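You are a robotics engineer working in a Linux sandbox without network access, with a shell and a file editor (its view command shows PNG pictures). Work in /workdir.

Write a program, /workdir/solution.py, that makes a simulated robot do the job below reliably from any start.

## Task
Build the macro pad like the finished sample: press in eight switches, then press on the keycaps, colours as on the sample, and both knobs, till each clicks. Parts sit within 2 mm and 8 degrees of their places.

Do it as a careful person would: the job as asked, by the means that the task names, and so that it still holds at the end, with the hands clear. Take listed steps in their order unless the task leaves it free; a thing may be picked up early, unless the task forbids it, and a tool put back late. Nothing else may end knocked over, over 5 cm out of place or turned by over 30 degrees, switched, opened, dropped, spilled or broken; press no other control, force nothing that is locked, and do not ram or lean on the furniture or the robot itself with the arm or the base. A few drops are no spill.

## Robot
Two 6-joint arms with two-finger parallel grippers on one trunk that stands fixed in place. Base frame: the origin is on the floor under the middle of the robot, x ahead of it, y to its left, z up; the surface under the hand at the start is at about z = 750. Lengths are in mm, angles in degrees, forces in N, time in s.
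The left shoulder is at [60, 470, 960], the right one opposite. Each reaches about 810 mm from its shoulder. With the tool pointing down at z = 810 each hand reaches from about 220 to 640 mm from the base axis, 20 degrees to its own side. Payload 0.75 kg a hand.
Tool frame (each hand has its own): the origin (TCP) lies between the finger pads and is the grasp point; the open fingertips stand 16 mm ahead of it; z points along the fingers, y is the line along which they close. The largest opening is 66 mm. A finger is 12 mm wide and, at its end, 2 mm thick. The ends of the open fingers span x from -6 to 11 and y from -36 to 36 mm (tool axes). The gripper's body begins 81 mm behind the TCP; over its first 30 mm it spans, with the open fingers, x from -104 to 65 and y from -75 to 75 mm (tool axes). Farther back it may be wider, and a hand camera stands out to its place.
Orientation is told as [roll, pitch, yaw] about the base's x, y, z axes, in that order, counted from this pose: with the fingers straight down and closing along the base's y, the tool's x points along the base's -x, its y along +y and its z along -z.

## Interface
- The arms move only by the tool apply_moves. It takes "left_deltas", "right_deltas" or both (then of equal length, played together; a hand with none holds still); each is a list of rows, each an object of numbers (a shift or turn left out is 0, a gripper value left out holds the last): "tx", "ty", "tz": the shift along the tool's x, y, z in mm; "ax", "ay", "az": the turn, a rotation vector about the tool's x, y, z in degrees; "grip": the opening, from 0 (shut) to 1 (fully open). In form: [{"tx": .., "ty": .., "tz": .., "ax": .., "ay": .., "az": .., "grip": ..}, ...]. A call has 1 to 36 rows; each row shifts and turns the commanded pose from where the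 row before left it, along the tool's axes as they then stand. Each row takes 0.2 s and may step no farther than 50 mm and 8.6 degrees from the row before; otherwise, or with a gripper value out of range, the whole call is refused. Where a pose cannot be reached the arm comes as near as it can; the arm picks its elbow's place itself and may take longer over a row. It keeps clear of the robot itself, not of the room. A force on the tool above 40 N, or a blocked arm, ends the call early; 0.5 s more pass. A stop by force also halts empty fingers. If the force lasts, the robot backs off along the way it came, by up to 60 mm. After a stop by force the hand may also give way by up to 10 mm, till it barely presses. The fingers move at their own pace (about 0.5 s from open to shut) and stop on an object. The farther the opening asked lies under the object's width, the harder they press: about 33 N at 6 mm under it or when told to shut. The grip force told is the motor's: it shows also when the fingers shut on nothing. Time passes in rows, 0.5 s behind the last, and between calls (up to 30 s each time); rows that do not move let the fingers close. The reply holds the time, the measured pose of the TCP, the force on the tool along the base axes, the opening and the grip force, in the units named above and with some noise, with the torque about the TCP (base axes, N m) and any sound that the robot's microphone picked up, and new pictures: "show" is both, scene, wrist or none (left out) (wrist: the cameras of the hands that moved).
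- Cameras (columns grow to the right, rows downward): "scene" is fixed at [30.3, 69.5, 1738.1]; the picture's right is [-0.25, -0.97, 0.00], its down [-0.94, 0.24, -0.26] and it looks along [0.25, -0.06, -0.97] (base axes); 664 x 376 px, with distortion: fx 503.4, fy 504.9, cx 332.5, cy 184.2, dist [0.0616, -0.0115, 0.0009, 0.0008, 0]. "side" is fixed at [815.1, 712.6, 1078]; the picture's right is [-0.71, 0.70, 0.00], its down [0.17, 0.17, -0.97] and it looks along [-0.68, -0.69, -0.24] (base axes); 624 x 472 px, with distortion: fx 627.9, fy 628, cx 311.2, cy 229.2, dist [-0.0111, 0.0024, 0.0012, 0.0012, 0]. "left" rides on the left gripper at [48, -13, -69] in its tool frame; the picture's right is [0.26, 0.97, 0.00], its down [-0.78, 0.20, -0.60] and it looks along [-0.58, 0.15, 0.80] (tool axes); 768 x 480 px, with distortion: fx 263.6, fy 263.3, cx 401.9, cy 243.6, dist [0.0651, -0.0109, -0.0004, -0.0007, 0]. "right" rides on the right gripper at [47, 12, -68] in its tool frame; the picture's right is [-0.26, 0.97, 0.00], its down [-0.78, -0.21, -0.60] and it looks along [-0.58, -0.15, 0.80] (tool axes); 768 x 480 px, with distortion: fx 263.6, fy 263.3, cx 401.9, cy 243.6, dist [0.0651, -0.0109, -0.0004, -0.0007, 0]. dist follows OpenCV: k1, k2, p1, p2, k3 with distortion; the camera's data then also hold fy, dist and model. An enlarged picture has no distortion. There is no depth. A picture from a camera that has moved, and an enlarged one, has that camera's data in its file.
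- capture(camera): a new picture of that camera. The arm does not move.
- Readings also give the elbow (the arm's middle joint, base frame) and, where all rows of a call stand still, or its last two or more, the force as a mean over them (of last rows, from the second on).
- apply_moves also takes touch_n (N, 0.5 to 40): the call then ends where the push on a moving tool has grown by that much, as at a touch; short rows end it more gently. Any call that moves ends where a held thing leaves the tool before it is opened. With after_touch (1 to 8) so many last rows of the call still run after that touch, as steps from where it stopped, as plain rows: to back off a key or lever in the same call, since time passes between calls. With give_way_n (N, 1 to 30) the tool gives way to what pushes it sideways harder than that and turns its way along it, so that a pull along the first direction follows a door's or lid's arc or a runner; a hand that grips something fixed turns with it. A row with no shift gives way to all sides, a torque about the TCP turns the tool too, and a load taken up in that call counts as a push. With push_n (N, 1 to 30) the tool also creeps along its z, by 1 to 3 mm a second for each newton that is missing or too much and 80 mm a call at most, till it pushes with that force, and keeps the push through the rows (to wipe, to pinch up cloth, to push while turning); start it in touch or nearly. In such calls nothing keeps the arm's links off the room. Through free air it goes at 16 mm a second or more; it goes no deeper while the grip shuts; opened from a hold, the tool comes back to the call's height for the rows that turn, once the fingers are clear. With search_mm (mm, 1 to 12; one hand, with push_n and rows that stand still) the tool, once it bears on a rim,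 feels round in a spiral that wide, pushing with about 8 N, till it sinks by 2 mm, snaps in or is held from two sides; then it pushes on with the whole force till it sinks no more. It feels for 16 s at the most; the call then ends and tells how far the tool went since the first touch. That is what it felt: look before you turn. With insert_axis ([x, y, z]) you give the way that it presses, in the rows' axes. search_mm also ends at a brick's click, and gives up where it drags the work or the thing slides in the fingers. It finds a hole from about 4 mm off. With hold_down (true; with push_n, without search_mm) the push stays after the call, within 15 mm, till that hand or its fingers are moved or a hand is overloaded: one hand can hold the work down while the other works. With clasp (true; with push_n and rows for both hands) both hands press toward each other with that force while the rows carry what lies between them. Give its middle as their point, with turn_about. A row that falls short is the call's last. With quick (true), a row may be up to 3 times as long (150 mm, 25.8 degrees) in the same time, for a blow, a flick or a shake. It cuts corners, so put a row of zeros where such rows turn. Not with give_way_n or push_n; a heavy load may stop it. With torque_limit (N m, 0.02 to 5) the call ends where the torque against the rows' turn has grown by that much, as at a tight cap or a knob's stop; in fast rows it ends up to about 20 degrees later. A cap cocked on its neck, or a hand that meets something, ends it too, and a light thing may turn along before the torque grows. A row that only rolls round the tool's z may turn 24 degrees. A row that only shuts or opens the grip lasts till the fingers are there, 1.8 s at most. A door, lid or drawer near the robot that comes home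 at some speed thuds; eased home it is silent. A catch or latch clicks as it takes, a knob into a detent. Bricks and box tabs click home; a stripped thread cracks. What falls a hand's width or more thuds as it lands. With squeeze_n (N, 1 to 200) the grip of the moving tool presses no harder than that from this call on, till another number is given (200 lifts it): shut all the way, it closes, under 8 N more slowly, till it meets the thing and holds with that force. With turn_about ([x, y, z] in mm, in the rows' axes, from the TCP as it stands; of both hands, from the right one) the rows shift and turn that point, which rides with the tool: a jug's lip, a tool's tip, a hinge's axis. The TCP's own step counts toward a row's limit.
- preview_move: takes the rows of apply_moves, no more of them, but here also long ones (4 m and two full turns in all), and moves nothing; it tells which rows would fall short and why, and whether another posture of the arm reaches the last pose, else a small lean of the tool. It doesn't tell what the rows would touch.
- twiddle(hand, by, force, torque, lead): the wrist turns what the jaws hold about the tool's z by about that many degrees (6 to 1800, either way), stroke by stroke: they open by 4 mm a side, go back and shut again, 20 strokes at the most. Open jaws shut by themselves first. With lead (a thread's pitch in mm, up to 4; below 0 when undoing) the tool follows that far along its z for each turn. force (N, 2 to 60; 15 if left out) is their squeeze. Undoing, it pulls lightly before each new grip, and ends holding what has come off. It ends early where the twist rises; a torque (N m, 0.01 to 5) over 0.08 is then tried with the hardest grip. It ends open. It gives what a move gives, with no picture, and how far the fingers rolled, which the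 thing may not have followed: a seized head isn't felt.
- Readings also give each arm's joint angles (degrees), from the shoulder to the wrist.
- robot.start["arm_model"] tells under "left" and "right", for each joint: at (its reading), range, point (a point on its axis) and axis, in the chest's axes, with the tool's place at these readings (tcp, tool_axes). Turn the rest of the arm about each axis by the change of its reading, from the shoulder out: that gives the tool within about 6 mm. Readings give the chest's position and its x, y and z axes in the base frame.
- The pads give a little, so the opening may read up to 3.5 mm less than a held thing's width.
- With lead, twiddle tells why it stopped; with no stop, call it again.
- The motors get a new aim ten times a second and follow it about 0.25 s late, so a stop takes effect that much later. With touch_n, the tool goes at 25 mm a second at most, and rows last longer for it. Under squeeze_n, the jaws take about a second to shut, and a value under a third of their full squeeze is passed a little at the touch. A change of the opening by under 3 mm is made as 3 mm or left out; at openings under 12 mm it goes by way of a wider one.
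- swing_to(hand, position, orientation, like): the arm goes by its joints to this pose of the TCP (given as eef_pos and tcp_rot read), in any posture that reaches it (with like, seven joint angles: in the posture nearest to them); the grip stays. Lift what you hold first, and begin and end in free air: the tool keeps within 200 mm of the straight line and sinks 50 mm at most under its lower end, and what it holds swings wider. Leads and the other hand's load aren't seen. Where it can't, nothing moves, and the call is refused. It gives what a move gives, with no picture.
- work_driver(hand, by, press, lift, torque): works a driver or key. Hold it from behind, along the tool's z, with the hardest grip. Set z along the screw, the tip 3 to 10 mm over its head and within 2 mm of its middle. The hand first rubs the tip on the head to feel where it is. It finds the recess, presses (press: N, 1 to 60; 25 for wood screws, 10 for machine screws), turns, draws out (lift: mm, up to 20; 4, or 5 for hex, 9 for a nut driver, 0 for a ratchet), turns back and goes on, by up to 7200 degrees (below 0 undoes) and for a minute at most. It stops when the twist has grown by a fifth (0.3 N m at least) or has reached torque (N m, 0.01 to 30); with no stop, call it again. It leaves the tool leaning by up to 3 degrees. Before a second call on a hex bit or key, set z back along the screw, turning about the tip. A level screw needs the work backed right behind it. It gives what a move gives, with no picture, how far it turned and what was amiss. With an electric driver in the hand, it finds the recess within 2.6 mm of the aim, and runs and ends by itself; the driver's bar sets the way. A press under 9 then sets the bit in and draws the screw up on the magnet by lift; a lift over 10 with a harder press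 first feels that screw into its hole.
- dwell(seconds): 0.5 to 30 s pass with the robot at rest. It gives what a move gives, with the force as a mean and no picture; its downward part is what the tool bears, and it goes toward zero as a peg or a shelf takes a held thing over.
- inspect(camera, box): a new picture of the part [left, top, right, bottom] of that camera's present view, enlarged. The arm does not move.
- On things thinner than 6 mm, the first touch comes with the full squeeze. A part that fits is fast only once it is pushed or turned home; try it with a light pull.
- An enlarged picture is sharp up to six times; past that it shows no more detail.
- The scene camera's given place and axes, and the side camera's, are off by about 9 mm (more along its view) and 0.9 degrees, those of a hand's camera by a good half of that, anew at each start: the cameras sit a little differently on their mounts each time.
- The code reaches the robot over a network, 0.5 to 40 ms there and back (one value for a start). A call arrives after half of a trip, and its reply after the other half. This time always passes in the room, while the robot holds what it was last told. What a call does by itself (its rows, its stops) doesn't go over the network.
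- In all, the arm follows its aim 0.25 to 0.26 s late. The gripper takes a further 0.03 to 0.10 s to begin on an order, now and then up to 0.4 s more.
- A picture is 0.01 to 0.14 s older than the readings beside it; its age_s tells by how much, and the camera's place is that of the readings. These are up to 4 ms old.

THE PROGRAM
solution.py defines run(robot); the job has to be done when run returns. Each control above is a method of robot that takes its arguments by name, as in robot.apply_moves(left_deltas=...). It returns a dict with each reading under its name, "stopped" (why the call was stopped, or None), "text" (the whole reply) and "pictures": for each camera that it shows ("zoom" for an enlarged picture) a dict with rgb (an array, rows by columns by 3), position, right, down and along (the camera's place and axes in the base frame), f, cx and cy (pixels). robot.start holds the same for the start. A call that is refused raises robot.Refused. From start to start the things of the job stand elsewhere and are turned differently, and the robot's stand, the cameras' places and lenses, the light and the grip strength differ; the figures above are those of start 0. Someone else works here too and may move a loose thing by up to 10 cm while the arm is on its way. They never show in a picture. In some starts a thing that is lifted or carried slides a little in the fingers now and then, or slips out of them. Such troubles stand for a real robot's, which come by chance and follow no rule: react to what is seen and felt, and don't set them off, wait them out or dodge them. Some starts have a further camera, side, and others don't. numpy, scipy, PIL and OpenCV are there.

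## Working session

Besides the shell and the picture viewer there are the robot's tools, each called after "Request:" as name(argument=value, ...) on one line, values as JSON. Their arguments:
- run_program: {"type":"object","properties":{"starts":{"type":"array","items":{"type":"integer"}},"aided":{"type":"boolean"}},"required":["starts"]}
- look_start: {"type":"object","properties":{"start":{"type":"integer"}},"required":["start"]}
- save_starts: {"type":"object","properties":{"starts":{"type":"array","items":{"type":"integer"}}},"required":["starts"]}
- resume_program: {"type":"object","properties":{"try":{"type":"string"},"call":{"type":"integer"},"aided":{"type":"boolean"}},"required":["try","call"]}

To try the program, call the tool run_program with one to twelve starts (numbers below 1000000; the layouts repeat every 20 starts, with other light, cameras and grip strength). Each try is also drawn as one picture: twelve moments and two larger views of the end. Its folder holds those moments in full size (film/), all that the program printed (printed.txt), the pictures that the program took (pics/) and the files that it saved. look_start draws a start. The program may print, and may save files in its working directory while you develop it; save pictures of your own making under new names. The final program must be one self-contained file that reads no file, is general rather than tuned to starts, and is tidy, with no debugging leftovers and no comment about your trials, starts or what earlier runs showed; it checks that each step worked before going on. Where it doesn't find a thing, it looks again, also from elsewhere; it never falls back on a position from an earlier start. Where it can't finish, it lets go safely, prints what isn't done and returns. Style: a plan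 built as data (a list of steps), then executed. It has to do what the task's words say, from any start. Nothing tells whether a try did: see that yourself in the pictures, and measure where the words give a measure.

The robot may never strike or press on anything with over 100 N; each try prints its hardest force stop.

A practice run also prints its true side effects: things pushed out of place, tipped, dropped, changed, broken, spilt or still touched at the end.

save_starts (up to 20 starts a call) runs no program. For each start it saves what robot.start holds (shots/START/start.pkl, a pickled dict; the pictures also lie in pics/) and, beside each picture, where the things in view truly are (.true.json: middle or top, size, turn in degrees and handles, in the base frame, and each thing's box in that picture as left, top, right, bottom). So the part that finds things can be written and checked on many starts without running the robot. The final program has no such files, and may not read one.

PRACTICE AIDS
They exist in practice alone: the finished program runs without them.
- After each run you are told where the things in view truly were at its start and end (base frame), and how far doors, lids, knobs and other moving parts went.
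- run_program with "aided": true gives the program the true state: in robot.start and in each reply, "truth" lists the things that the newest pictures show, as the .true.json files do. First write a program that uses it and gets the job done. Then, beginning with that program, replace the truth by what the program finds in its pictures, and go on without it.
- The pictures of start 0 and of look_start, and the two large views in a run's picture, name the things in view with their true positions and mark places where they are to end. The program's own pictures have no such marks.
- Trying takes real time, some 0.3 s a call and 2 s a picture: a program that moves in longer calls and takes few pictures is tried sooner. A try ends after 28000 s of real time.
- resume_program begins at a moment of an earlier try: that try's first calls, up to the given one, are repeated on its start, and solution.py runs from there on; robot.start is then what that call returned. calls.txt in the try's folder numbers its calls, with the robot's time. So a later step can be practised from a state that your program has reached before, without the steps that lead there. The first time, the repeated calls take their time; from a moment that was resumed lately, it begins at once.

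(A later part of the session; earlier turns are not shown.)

```bash
cd /workdir && cat src/50_arm.py; cat dev/exp14.py
```

```text
# ---------------------------------------------------------------- moving an arm

FULL_OPENING = 66.0
# How far each joint rests from its aim (degrees) after it has slid downward, and after it has slid upward.
USUAL_LAG = np.array([[0.18, 2.2, 0.65, 0.22, 0.35, 0.25], [-0.14, 0.25, -0.25, -0.25, -0.2, -0.15]])
STIFFNESS = np.array([4.7, 4.7, 4.7, 1.55, 1.55, 1.55])  # N m per degree
SHOULDER_DOWN = np.array([0, 1.0, 0, 0, 0, 0])
STAND_FRONT, STAND_TOP = 186.0, 826.0
WHOLE_PICTURE, FINGERS_BOX = (0, 0, 768, 480), (274, 130, 530, 290)
HIGH, LOW = DESK + 125, DESK + 80  # the tool's height for travel with empty fingers, and with a part


def tool_turn(yaw, lean=0.0):
    """The tool pointing down, turned by yaw and then leant about its closing line (its camera rises)."""
    return rot([0, 0, yaw]) @ TOOL_DOWN @ rot([0, lean, 0])


def hand_points(opening):
    """Points that span the gripper's body, its camera and the bulges of its fingers, in the tool's frame."""
    return np.vstack([box_corners((-104, 65), (-75, -37, 0, 37, 75), (-81,)), box_corners((36, 64), (-26, 26), (-58,)),
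                      box_corners((-22, 20), (-opening / 2 - 36, opening / 2 + 36), (-46,)),
                      box_corners((-6, 11), (-opening / 2 - 3, opening / 2 + 3), (16,))])


def clear_of_stand(T, opening):
    """How far the hand stays from the slab that the arms stand on."""
    points = apply(T, hand_points(opening))
    return np.maximum(points[:, 0] - STAND_FRONT, points[:, 2] - STAND_TOP).min()


class Arm:
    """Moves one hand to true poses, allowing for the errors of the readings and for the joints' friction."""

    def __init__(self, robot, side):
        self.robot, self.side = robot, side
        self.chain = Chain(robot.start, side)
        self.outward = np.sign(self.chain.shoulder[1])
        self.rest = pose([270, self.chain.shoulder[1], DESK + 250], tool_turn(0))
        self.lag = USUAL_LAG.copy()
        self.bias = np.zeros(6)  # of the angles that the replies give, against those that the pictures give
        self.clicks = 0
        self.note(robot.start)
        self.lose_aim()

    def note(self, reply):
        rough = np.array(reply[self.side + "_joint angles"])[JOINTS]
        exact = self.chain.backward(tool_as_read(reply, self.side), rough)
        self.q = (rough if exact is None else exact) + self.bias
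        self.just_moved = True
        self.opening = reply[self.side + "_opening"]

    def call(self, control, **arguments):
        """Work one of the robot's controls, and listen for a click."""
        try:
            reply = control(**arguments)
        except self.robot.Refused as refusal:
            raise Unreachable(f"the {self.side} hand refused: {refusal}") from refusal
        self.clicks += any(line.startswith("heard") and "snap" in line for line in reply["text"].splitlines())
        return reply

    @property
    def tool(self):
        return self.chain.tool(self.q)

    @property
    def parked(self):
        return norm(gap(self.tool, self.rest)[:3]) < 50

    @property
    def fingers(self):
        """As something that hides what is behind it."""
        return [(make_fingers(self.opening), self.tool)]

    def lose_aim(self):
        """After a stop the motors aim at about the measured pose."""
        self.aim, self.commanded, self.adrift = self.q.copy(), self.chain.forward(self.q)[0], True

    def resync(self):
        """In free air: set the motors' aim outright, as rows only tell steps."""
        self.aim = self.q - self.lag.mean(0)
        T = self.chain.forward(self.aim)[0]
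        position = T[:3, 3].round(1).tolist()
        turn = Rotation.from_matrix(T[:3, :3] @ TOOL_DOWN).as_euler("xyz", degrees=True).round(1).tolist()
        self.note(self.call(self.robot.swing_to, hand=self.side, position=position, orientation=turn,
                            like=np.insert(self.aim, 2, 0).tolist()))
        self.commanded, self.adrift = pose_from(position, turn), False

    def send(self, aims, grip=None, **options):
        """Play a list of joint aims, one row each, or more where a step is too long."""
        rows, stations = [], []
        for aim in aims:
            goal = self.chain.forward(aim)[0]
            whole = gap(self.commanded, goal)
            for left in range(int(max(norm(whole[:3]) / 48, norm(whole[3:]) / 8.4)) + 1, 0, -1):
                shift, turn = gap(self.commanded, goal).reshape(2, 3) / left @ self.commanded[:3, :3]
                shift, turn = shift.round(1), turn.round(2)
                rows.append(dict(zip(("tx", "ty", "tz", "ax", "ay", "az"), np.r_[shift, turn].tolist())))
                self.commanded = self.commanded @ pose(shift, rot(turn))
                stations.append(self.commanded)
        if grip is not None:
            rows[0]["grip"] = float(np.clip(grip / FULL_OPENING, 0, 1))
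        self.aim = np.array(aims[-1])
        for first in range(0, len(rows), 36):
            self.play(rows[first:first + 36], **options)
            self.expect(gap(self.chain.forward(self.q)[0], stations[first:first + 36][-1]), 60, 9)

    def expect(self, miss, shift, turn):
        """Give up a move that has missed its end by more than this."""
        if norm(miss[:3]) > shift or norm(miss[3:]) > turn:
            self.lose_aim()
            raise Unreachable(f"the {self.side} hand fell short")

    def play(self, rows, **options):
        try:
            reply = self.call(self.robot.apply_moves, **{self.side + "_deltas": rows}, **options)
            self.note(reply)
            if reply["stopped"]:
                raise Trouble(f"the {self.side} hand was {reply['stopped']}")
        except Trouble:
            self.lose_aim()
            raise

    def aim_for(self, q, sliding):
        """Aim beyond q by as much as friction holds back joints that slide up (1), down (-1) or not at all."""
        return q - self.lag.mean(0) - sliding * (self.lag[1] - self.lag[0]) / 2

    def follow(self, track, learn=0.3, **options):
        """Go through a list of joint angles, and learn from where the joints come to rest."""
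        if self.adrift:
            self.resync()
        aims, q, sliding, before = [], self.q, np.zeros(6), self.q
        for goal in track:
            sliding = np.clip(sliding + (goal - q) / 0.06, -1, 1)
            steps = 1 + int(abs(goal[2] - q[2]) / (0.14 * min(goal[2], q[2]) + 1))  # a straight elbow swings out
            aims += [self.aim_for(station, sliding) for station in np.linspace(q, goal, steps + 1)[1:]]
            q = goal
        self.send(aims, **options)
        miss = gap(self.tool, self.chain.tool(q))
        self.expect(miss, 30, 5)
        self.adrift = norm(miss[:3]) > 7
        stirred = np.ptp(np.vstack([track, before]), axis=0) > 0.3
        for joint in np.flatnonzero((abs(sliding) == 1) & stirred):
            way = int(sliding[joint] > 0)
            self.lag[way, joint] += learn * np.clip(self.q[joint] - q[joint], -1, 1)
        self.lag = np.clip(self.lag, USUAL_LAG - 1.5, USUAL_LAG + 1.5)

    def angles_for(self, T, near=None):
        q = self.chain.angles_for(T, self.q if near is None else near)
        if q is None or self.chain.leeway(q) < 0.15:
            raise Unreachable(f"the {self.side} hand can't get to {T[:3, 3].round()}")
        return q

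    def posture(self, T):
        q = self.chain.posture(T)
        if q is None:
            raise Unreachable(f"the {self.side} hand has no good posture at {T[:3, 3].round()}")
        return q

    def trace(self, q, goals, pace, ending=()):
        """Joint angles along straight lines through the goals, pace mm apart; the last steps are those given."""
        track, T = [], self.chain.tool(q)
        for goal in goals:
            whole = gap(T, goal)
            length = max(norm(whole[:3]), norm(whole[3:]) * pace / 7.5, 1e-3)
            rests = [rest for rest in np.cumsum([0, *ending]) if rest < length] if goal is goals[-1] else [0]
            count = int((length - rests[-1]) / pace) + 1
            for rest in [*np.linspace(length, rests[-1], count + 1)[1:], *rests[-2::-1]]:
                q = self.angles_for(between(T, goal, 1 - rest / length), q)
                track.append(q)
            T = goal
        return track

    def go(self, *goals, pace=40.0, fine=False, **options):
        """Go along straight lines; a fine move ends slowly."""
        track = self.trace(self.q, goals, pace, (3, 3, 3, 6) if fine else (5,))
        self.follow(track, 0.6 if fine else 0.25, **options)

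    def lift(self, height):
        """Rise from a tight place. The joints first take up their friction, so that they start together."""
        track = self.trace(self.q, [shifted(self.tool, 5 * UP), shifted(self.tool, height * UP)], 15, (5,))
        self.follow([self.q + np.clip(track[0] - self.q, -0.05, 0.05), *track], 0.25)

    def raised(self, q, height):
        """The angles that have the tool straight above where it is at q, at the height or as near as can be."""
        T = self.chain.tool(q)
        for rise in np.arange(height - T[2, 3], 0, -15):
            if self.chain.stretch(shifted(T, rise * UP)) < FARTHEST + 3:
                higher = self.chain.angles_for(shifted(T, rise * UP), q)
                if higher is not None and self.chain.leeway(higher) > 0.5:
                    return higher
        return q

    def travel(self, q, height, pace=40.0, **options):
        """Go to the angles q: up to the height, across by the joints, and down."""
        up, over = self.raised(self.q, height), self.raised(q, height)
        track = [] if up is self.q else self.trace(self.q, [self.chain.tool(up)], pace)
        sweep = [self.chain.tool(up + share * (over - up)) for share in np.linspace(0, 1, 9)]
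        length = sum(max(norm(gap(A, B)[:3]), norm(gap(A, B)[3:]) * pace / 7.5) for A, B in zip(sweep, sweep[1:]))
        shares = np.linspace(0, 1, int(length / pace) + 2)[1:]
        if over is q and length > 10:
            shares = np.r_[shares * (1 - 5 / length), 1]
        track += [self.raised(up + share * (over - up), height) for share in shares]
        if over is not q:
            track += self.trace(over, [self.chain.tool(q)], pace, (5,))
        self.follow(track, 0.25, **options)

    def viewpoint(self, target, distance, turn=0.0, lean=0.0, aside=0.0):
        """Angles at which the camera sees the target from that distance, a little beyond the fingertips.

        The turn is counted from the arm's own direction, and the tool leans outward as far as the reach demands.
        """
        eye = self.chain.true_mount[:3, 3]
        sight = eye + distance * unit([-0.25, -0.05 * np.sign(eye[1]), 1])
        outward = rot([0, 0, self.chain.heading(target)])
        for more in (0, 6, -6, 12, -12, 18, 24, 30, 36, 42, 48):
            R = outward @ rot([aside, -lean - more, 0]) @ tool_turn(turn)
            T = pose(target - R @ sight, R)
            q = self.chain.posture(T)
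            if q is not None and clear_of_stand(T, FULL_OPENING) > 0:
                return q
        raise Unreachable(f"the {self.side} hand can't look at {np.round(target)}")

    def swing_at(self, point):
        """Where a point of the tool is, and how it moves per degree of each joint."""
        p = apply(self.tool, point)
        return p, self.chain.sensitivity(self.q, p)[:3, :6]

    def drop(self, point):
        """The way that a point of the tool takes for each mm that the shoulder lowers it."""
        J = self.swing_at(point)[1]
        return J[:, 1] / -J[2, 1]

    def line_up(self, point, spot, height, slacks):
        """Hover so that lowering the shoulder alone takes the tool's point through the spot."""
        for attempt, slack in enumerate(slacks):
            (p, J), drop = self.swing_at(point), self.drop(point)
            miss, excess = (p + (p[2] - spot[2]) * drop - spot)[:2], p[2] - spot[2] - height
            if norm(miss) < slack and abs(excess) < 0.6 * height + 0.3:
                break
            if attempt > 1 and excess > 5:
                raise Blocked(f"something is in the {self.side} hand's way")
            start = spot - height * drop
            change = np.r_[np.linalg.solve(J[:, :3], start - p), 0, 0, 0]
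            rise = np.linalg.solve(self.chain.jacobian(self.q), np.r_[UP, 0, 0, 0]) * [0, 1, 1, 0, 1, 0]
            rise[[1, 2]] = np.linalg.solve(J[:, :3], UP - J[:, 4] * rise[4])[[1, 2]]
            aside = np.zeros(6)
            if abs(change[0]) * norm(J[:, 0]) > 0.6 * slack:
                aside[0] = -0.05
            else:
                change[0] = 0
            self.follow([self.q + change + h * (rise + aside) for h in (12, 12, 9, 6, 3, 0)], 0.6)

    def lower(self, point, level, force=0.0, steps=2):
        """Lower the tool's point to a level by the shoulder, and lean on it straight down with a force."""
        p, J = self.swing_at(point)
        q = self.q + SHOULDER_DOWN * max(0.0, (level - p[2]) / J[2, 1])
        aim = self.aim_for(q, SHOULDER_DOWN) - np.degrees(J[2]) * force / 1000 / STIFFNESS
        first = self.aim_for(self.q, SHOULDER_DOWN) if self.aim[1] < self.q[1] - self.lag[1, 1] else self.aim
        self.send([first + (aim - first) * (i + 1) / steps for i in range(steps)])

    def sink(self, point, level):
        """Lower the tool's point to about a level in free air, in small steps, as the shoulder's friction varies."""
        self.lower(point, level + 2.5)
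        for _ in range(10):
            p, J = self.swing_at(point)
            if p[2] < level + 0.7:
                return
            self.send([self.aim + SHOULDER_DOWN * min(p[2] - level, 1.5) / -J[2, 1]])
        if p[2] > level + 1.5:
            raise Blocked(f"something is under the {self.side} hand's fingers")

    def set_grip(self, opening, **options):
        self.play([{"grip": float(np.clip(opening / FULL_OPENING, 0, 1))}], **options)

    def look(self, box=WHOLE_PICTURE):
        """An undistorted picture of a part of the hand camera's view."""
        picture = self.call(self.robot.inspect, camera=self.side, box=[int(v) for v in box])["pictures"]["zoom"]
        q = self.chain.backward(camera_as_read(picture) @ inv(self.chain.mount), self.q)
        if q is not None:
            self.bias += self.just_moved * np.clip(q - self.q, -0.3, 0.3)
            self.q, self.just_moved = q, False
        return View(picture, self.chain.camera(self.q))

    def box_around(self, points, least=128):
        """The part of the hand camera's view that holds the points, in the shape of a picture."""
        lens = self.robot.start["pictures"][self.side]
        p = apply(inv(self.chain.camera(self.q)), points)
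        flat = p[:, :2] / np.maximum(p[:, 2:], 10.0)
        r2 = np.minimum((flat ** 2).sum(1, keepdims=True), 3.0)
        pixels = flat * (1 + lens["dist"][0] * r2 + lens["dist"][1] * r2 ** 2) * lens["f"] + [lens["cx"], lens["cy"]]
        low, high = pixels.min(0), pixels.max(0)
        half = np.array([0.5, 0.3125]) * np.clip(max(high[0] - low[0], 1.6 * (high[1] - low[1])), least, 768)
        middle = np.clip((low + high) / 2, half, np.array(WHOLE_PICTURE[2:]) - half)
        return np.r_[middle - half, middle + half].round()

    def look_at(self, shape, T, grow):
        return self.look(self.box_around(apply(T, shape.centre + grow * (shape.corners - shape.centre))))

    def rise(self):
        """Get clear after trouble, which may have taught it a false friction."""
        self.lag = USUAL_LAG.copy()
        if self.tool[2, 3] < LOW - 15:
            self.travel(self.raised(self.q, LOW), LOW, pace=15)

    def park(self):
        if not self.parked:
            self.travel(self.posture(self.rest), HIGH, grip=FULL_OPENING)

# ---- dev: drop some parts onto the sample on purpose
CAP_T=2100; CAP_R=30
_dropped=set()
_KEEP=('switch 1','switch 2','cap 1','cap 2','knob 1','knob 2')
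PLAN[:]=PLAN[:3]+[s for s in PLAN[3:-1] if str(s.arguments[0]) in _KEEP]
_ins=Job.insert
def _insert(s,seat):
    if str(seat) not in _dropped:
        _dropped.add(str(seat)); L=s.load.arm
        rng=np.random.default_rng(int(abs(L.q[0])*1000))
        for _ in range(20):
            at=apply(s.bench.pads[SAMPLE],[rng.uniform(-50,25),rng.uniform(-30,30),0])
            R=rot([0,0,L.chain.heading(at)])@rot([0,-rng.uniform(0,30),0])@tool_turn(rng.uniform(-90,90))
            T=pose(at+30*UP-R@s.load.foot,R)
            if L.chain.posture(T) is not None: break
        else: return _ins(s,seat)
        L.travel(L.posture(T),LOW)
        print('DROPPING',seat,apply(inv(s.bench.pads[SAMPLE]),apply(L.tool,s.load.foot)).round(),L.tool[:3,3].round())
        L.set_grip(30); L.lift(25); L.set_grip(0)
        raise Trouble('dropped on purpose')
    return _ins(s,seat)
Job.insert=_insert
```

```bash
cd /workdir && cat src/20_shapes.py; ls runs | tail -20; for s in 0 3 9; do echo == $s; grep -v '^ ' runs/040_start$s/printed.txt | grep -E 'DROP|press home|Not done|built' | head -60; done
```

```text
# ---------------------------------------------------------------- shapes of the things (mm)

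DESK = 750.0
PLATE_HEIGHT = 18.0
CASE_HALF = np.array([64.0, 46.0])
PITCH = 19.05
KEYS = [np.array([-45.0 + PITCH * i, y]) for y in (-27.0, 27.0) for i in range(4)]
SHAFTS = [np.array([45.0, y]) for y in (-24.0, 24.0)]
ANY, BRIGHT, DARK, RED, BLUE = range(5)  # how the inner side of an edge differs from the outer one


def stands(T):
    """Whether a part is upright, or at most leans."""
    return angle(T[:3, 2], UP) < 42


def is_plumb(T):
    return angle(T[:3, 2], UP) < 10


def settled(shape, T):
    """The pose of a part that lies about: if it seems nearly plumb, it is so exactly."""
    if not is_plumb(T):
        return T
    return flat_pose(apply(T, shape.centre), yaw_of(T)) @ pose(-shape.centre)


def ring(half, radius, z, centre=(0, 0), steps=5):
    """Corners of a rounded rectangle, anticlockwise."""
    t = np.radians(np.arange(4)[:, None] * 90 + np.linspace(0, 90, steps)).ravel()
    corner = np.repeat([[1, 1], [-1, 1], [-1, -1], [1, -1]], steps, 0) * (np.asarray(half) - radius)
    return np.c_[corner + radius * np.c_[np.cos(t), np.sin(t)] + centre, np.full(len(t), z)]


def circle(radius, z, centre=(0, 0), steps=32):
    t = np.arange(steps) * 2 * np.pi / steps
    return np.c_[radius * np.c_[np.cos(t), np.sin(t)] + centre, np.full(steps, z)]


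def edges(loop, kind=ANY, step=1.0, margin=0.0):
    """Samples along a closed loop. Each row: point, tangent, kind of edge."""
    span = np.roll(loop, -1, 0) - loop
    length = np.linalg.norm(span, axis=1)
    keep = length > 2 * margin + 0.25
    loop, span, length = loop[keep], span[keep], length[keep]
    count = np.maximum(1, np.round((length - 2 * margin) / step)).astype(int)
    side = np.repeat(np.arange(len(loop)), count)
    share = (np.arange(len(side)) - (np.cumsum(count) - count)[side] + 0.5) / count[side]
    tangent = unit(span)[side]
    along = margin + share * (length[side] - 2 * margin)
    return np.c_[loop[side] + tangent * along[:, None], tangent, np.full(len(side), kind)]


class Solid:
    """A convex body."""

    def __init__(self, *loops):
        self.corners = np.vstack(loops)
        self.planes = np.unique(ConvexHull(self.corners).equations.round(4), axis=0)

    def hides(self, points, eye, margin):
        """Which points have this body, grown by margin, between them and the eye."""
        depth = margin - self.planes[:, 3] - points @ self.planes[:, :3].T
        rate = (eye - points) @ self.planes[:, :3].T
        cut = depth / np.where(abs(rate) < 1e-9, 1e-9, rate)
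        return np.where(rate < 0, cut, 0).max(1) < np.where(rate > 0, cut, 1).min(1)

    def distance(self, points):
        """About how far the points lie outside."""
        return (points @ self.planes[:, :3].T + self.planes[:, 3]).max(-1)

    def outline(self, eye, step=1.0):
        """Edge samples along the silhouette, anticlockwise as seen from the eye."""
        axes = rot_between(UP, unit(eye - self.corners.mean(0)))
        rays = (self.corners - eye) @ axes
        flat = (1000 * rays[:, :2] / -rays[:, 2:]).astype(np.float32)
        return edges(self.corners[cv2.convexHull(flat, returnPoints=False).ravel()], ANY, step)


@dataclass(eq=False)
class Shape:
    name: str
    solids: list  # the bodies that it is made of
    creases: np.ndarray  # edge samples that are fixed on it
    outlined: list = field(default_factory=list)  # the bodies whose silhouettes count as edges
    lowest: float = -np.inf  # edges below this z don't count
    fallen: np.ndarray = None  # the creases that count instead if it doesn't stand upright

    def __post_init__(self):
        self.corners = np.vstack([s.corners for s in self.solids])
        self.hull = Solid(self.corners)
        self.height = self.corners[:, 2].max()
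        self.centre = (self.corners.min(0) + self.corners.max(0)) / 2

    def hides(self, points, eye, margin):
        return np.any([s.hides(points, eye, margin) for s in self.solids], axis=0)

    def samples(self, T, eye):
        """The edge samples, in its own frame, that an eye sees if it is at the pose T."""
        eye = apply(inv(T), eye)
        creases, outlined = (self.creases, self.outlined) if self.fallen is None or stands(T) \
            else (self.fallen, self.solids)
        rows = np.vstack([creases] + [s.outline(eye) for s in outlined])
        rows = rows[rows[:, 2] > self.lowest]
        return rows[~self.hides(rows[:, :3], eye, -0.08)]


def make_switch():
    base = Solid(ring(6.3, 0.8, 0.0), ring(6.85, 0.8, 0.9), ring(6.95, 0.5, 5.0))
    flange = Solid(ring(7.8, 0.8, 5.0), ring(7.8, 0.8, 6.0))
    top = Solid(ring(7.35, 0.8, 6.0), ring(6.5, 1.0, 11.15), ring(6.08, 0.8, 11.58))
    bars = [Solid(ring(h, 0.1, 11.6, steps=2), ring(h, 0.1, 15.17, steps=2)) for h in ((2.0, 0.66), (0.66, 2.0))]
    creases = np.vstack([
        edges(ring(3.32, 0, 11.6), RED, 0.5, 0.4),
        edges(ring(6.08, 0.8, 11.58), BRIGHT, 1.2, 0.3),
        edges(ring(6.5, 1.0, 11.15), ANY, 1.2, 0.3),
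        edges(ring(7.8, 0.8, 6.0), ANY, 1.0, 0.3),
        edges(ring(7.8, 0.8, 5.0), BRIGHT, 1.2, 0.3)])
    fallen = np.vstack([
        edges(ring(3.32, 0, 11.6), RED, 0.7, 0.4),
        edges(ring(6.5, 1.0, 11.15), ANY, 1.0, 0.3),
        edges(ring(7.8, 0.8, 5.0), ANY, 0.6, 0.3),
        edges(ring(6.3, 0.8, 0.0), ANY, 1.5, 0.3)])
    return Shape("switch", [base, flange, top] + bars, creases, bars, fallen=fallen)


def make_cap():
    body = Solid(ring(9.0, 1.08, 0.0), ring(8.82, 1.08, 2.47), ring(7.25, 1.95, 10.87))
    top = edges(ring(7.25, 1.95, 10.87))
    rim = np.vstack([edges(ring(7.8, 0.4, 0.0)[::-1], DARK), edges(ring(9.0, 1.08, 0.0), ANY, 2.0)])
    return Shape("cap", [body], top, [body], fallen=np.vstack([top, rim]))


def make_knob():
    body = Solid(circle(9.5, 0.0), circle(10.0, 0.6), circle(10.0, 15.0), circle(9.04, 16.0))
    top = np.vstack([edges(circle(9.04, 16.0, steps=48)), edges(circle(10.0, 15.0))])
    bore = np.vstack([edges(circle(9.4, -0.01, steps=48)), edges(circle(4.15, 0.0), ANY, 0.4)])
    return Shape("knob", [body], top, [body], fallen=np.vstack([top, bore]))


def make_case():
    """Its origin is the middle of the plate's top; x points to the knobs' end."""
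    body = Solid(ring(CASE_HALF, 4.0, -PLATE_HEIGHT), ring(CASE_HALF, 4.0, -0.8), ring(CASE_HALF - 0.8, 3.5, -0.01))
    shafts = [Solid(circle(3.0, 0.0, c, 12), circle(3.0, 11.6, c, 12), circle(2.4, 12.0, c, 12)) for c in SHAFTS]
    creases = [edges(ring((35.0, 10.0), 0, 0.0, (-16.42, 0)), ANY, 2.0, 1.0),
               edges(ring(CASE_HALF - 0.3, 4.0, -0.35), BLUE, 4.0, 1.0)]
    creases += [edges(ring(7.75, 0, 0.0, c), DARK, 2.2, 1.0) for c in KEYS]
    creases += [edges(circle(5.5, 1.5, c, 16), ANY, 3.0) for c in SHAFTS]
    creases += [edges(circle(1.95, 0.05, (x, y), 8), ANY, 3.0) for x in (-59.55, 59.55) for y in (-41.5, 41.5)]
    return Shape("case", [body] + shafts, np.vstack(creases))


def make_sample():
    """The case with all its caps and knobs on."""
    tops = [Solid(apply(seat, shape.corners)) for shape in (CAP, KNOB) for seat in SEATS[shape]]
    return Shape("sample", CASE.solids + tops, CASE.creases[CASE.creases[:, 6] != DARK],
                 [top for top in tops if top.corners[:, 0].max() > 40])


SWITCH, CAP, KNOB, CASE = make_switch(), make_cap(), make_knob(), make_case()
SEATS = {SWITCH: [pose([*c, -5.0]) for c in KEYS], CAP: [pose([*c, 5.3]) for c in KEYS],
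         KNOB: [pose([*c, 2.0]) for c in SHAFTS]}
SAMPLE = make_sample()
PLATE = Shape("plate", CASE.solids[:1], CASE.creases)
PLATE_TOP = DESK + PLATE_HEIGHT
CAPS_TOP = PLATE_TOP + SEATS[CAP][0][2, 3] + CAP.height


def finger(side, opening):
    """The last 14 mm of one finger, in the tool's frame."""
    tip = np.array([[7.85, 0, 16], [7.85, 1.53, 16], [-2.14, 1.53, 16], [-2.14, 0, 16]])
    slope = np.array([[0.15, 0.09, -1], [0.19, 0.46, -1], [-0.34, 0.46, -1], [-0.34, 0.09, -1]])
    return (np.vstack([tip, tip + 45 * slope]) + [0, opening / 2 - 0.09, 0]) * [1, side, 1]


def make_fingers(opening):
    """Both fingers, in the tool's frame. Only their ends have edges, as they bulge farther up."""
    bodies = [Solid(finger(side, opening)) for side in (-1, 1)]
    return Shape("fingers", bodies, np.zeros((0, 7)), bodies, lowest=2.0)


038_start114
038_start124
038_start96
038_start97
038_start98
038_start99
039_start1089
039_start1198
039_start203
039_start315
039_start421
039_start530
039_start646
039_start757
039_start864
039_start972
040_start0
040_start3
040_start6
040_start9
== 0
== 3
== 9
```

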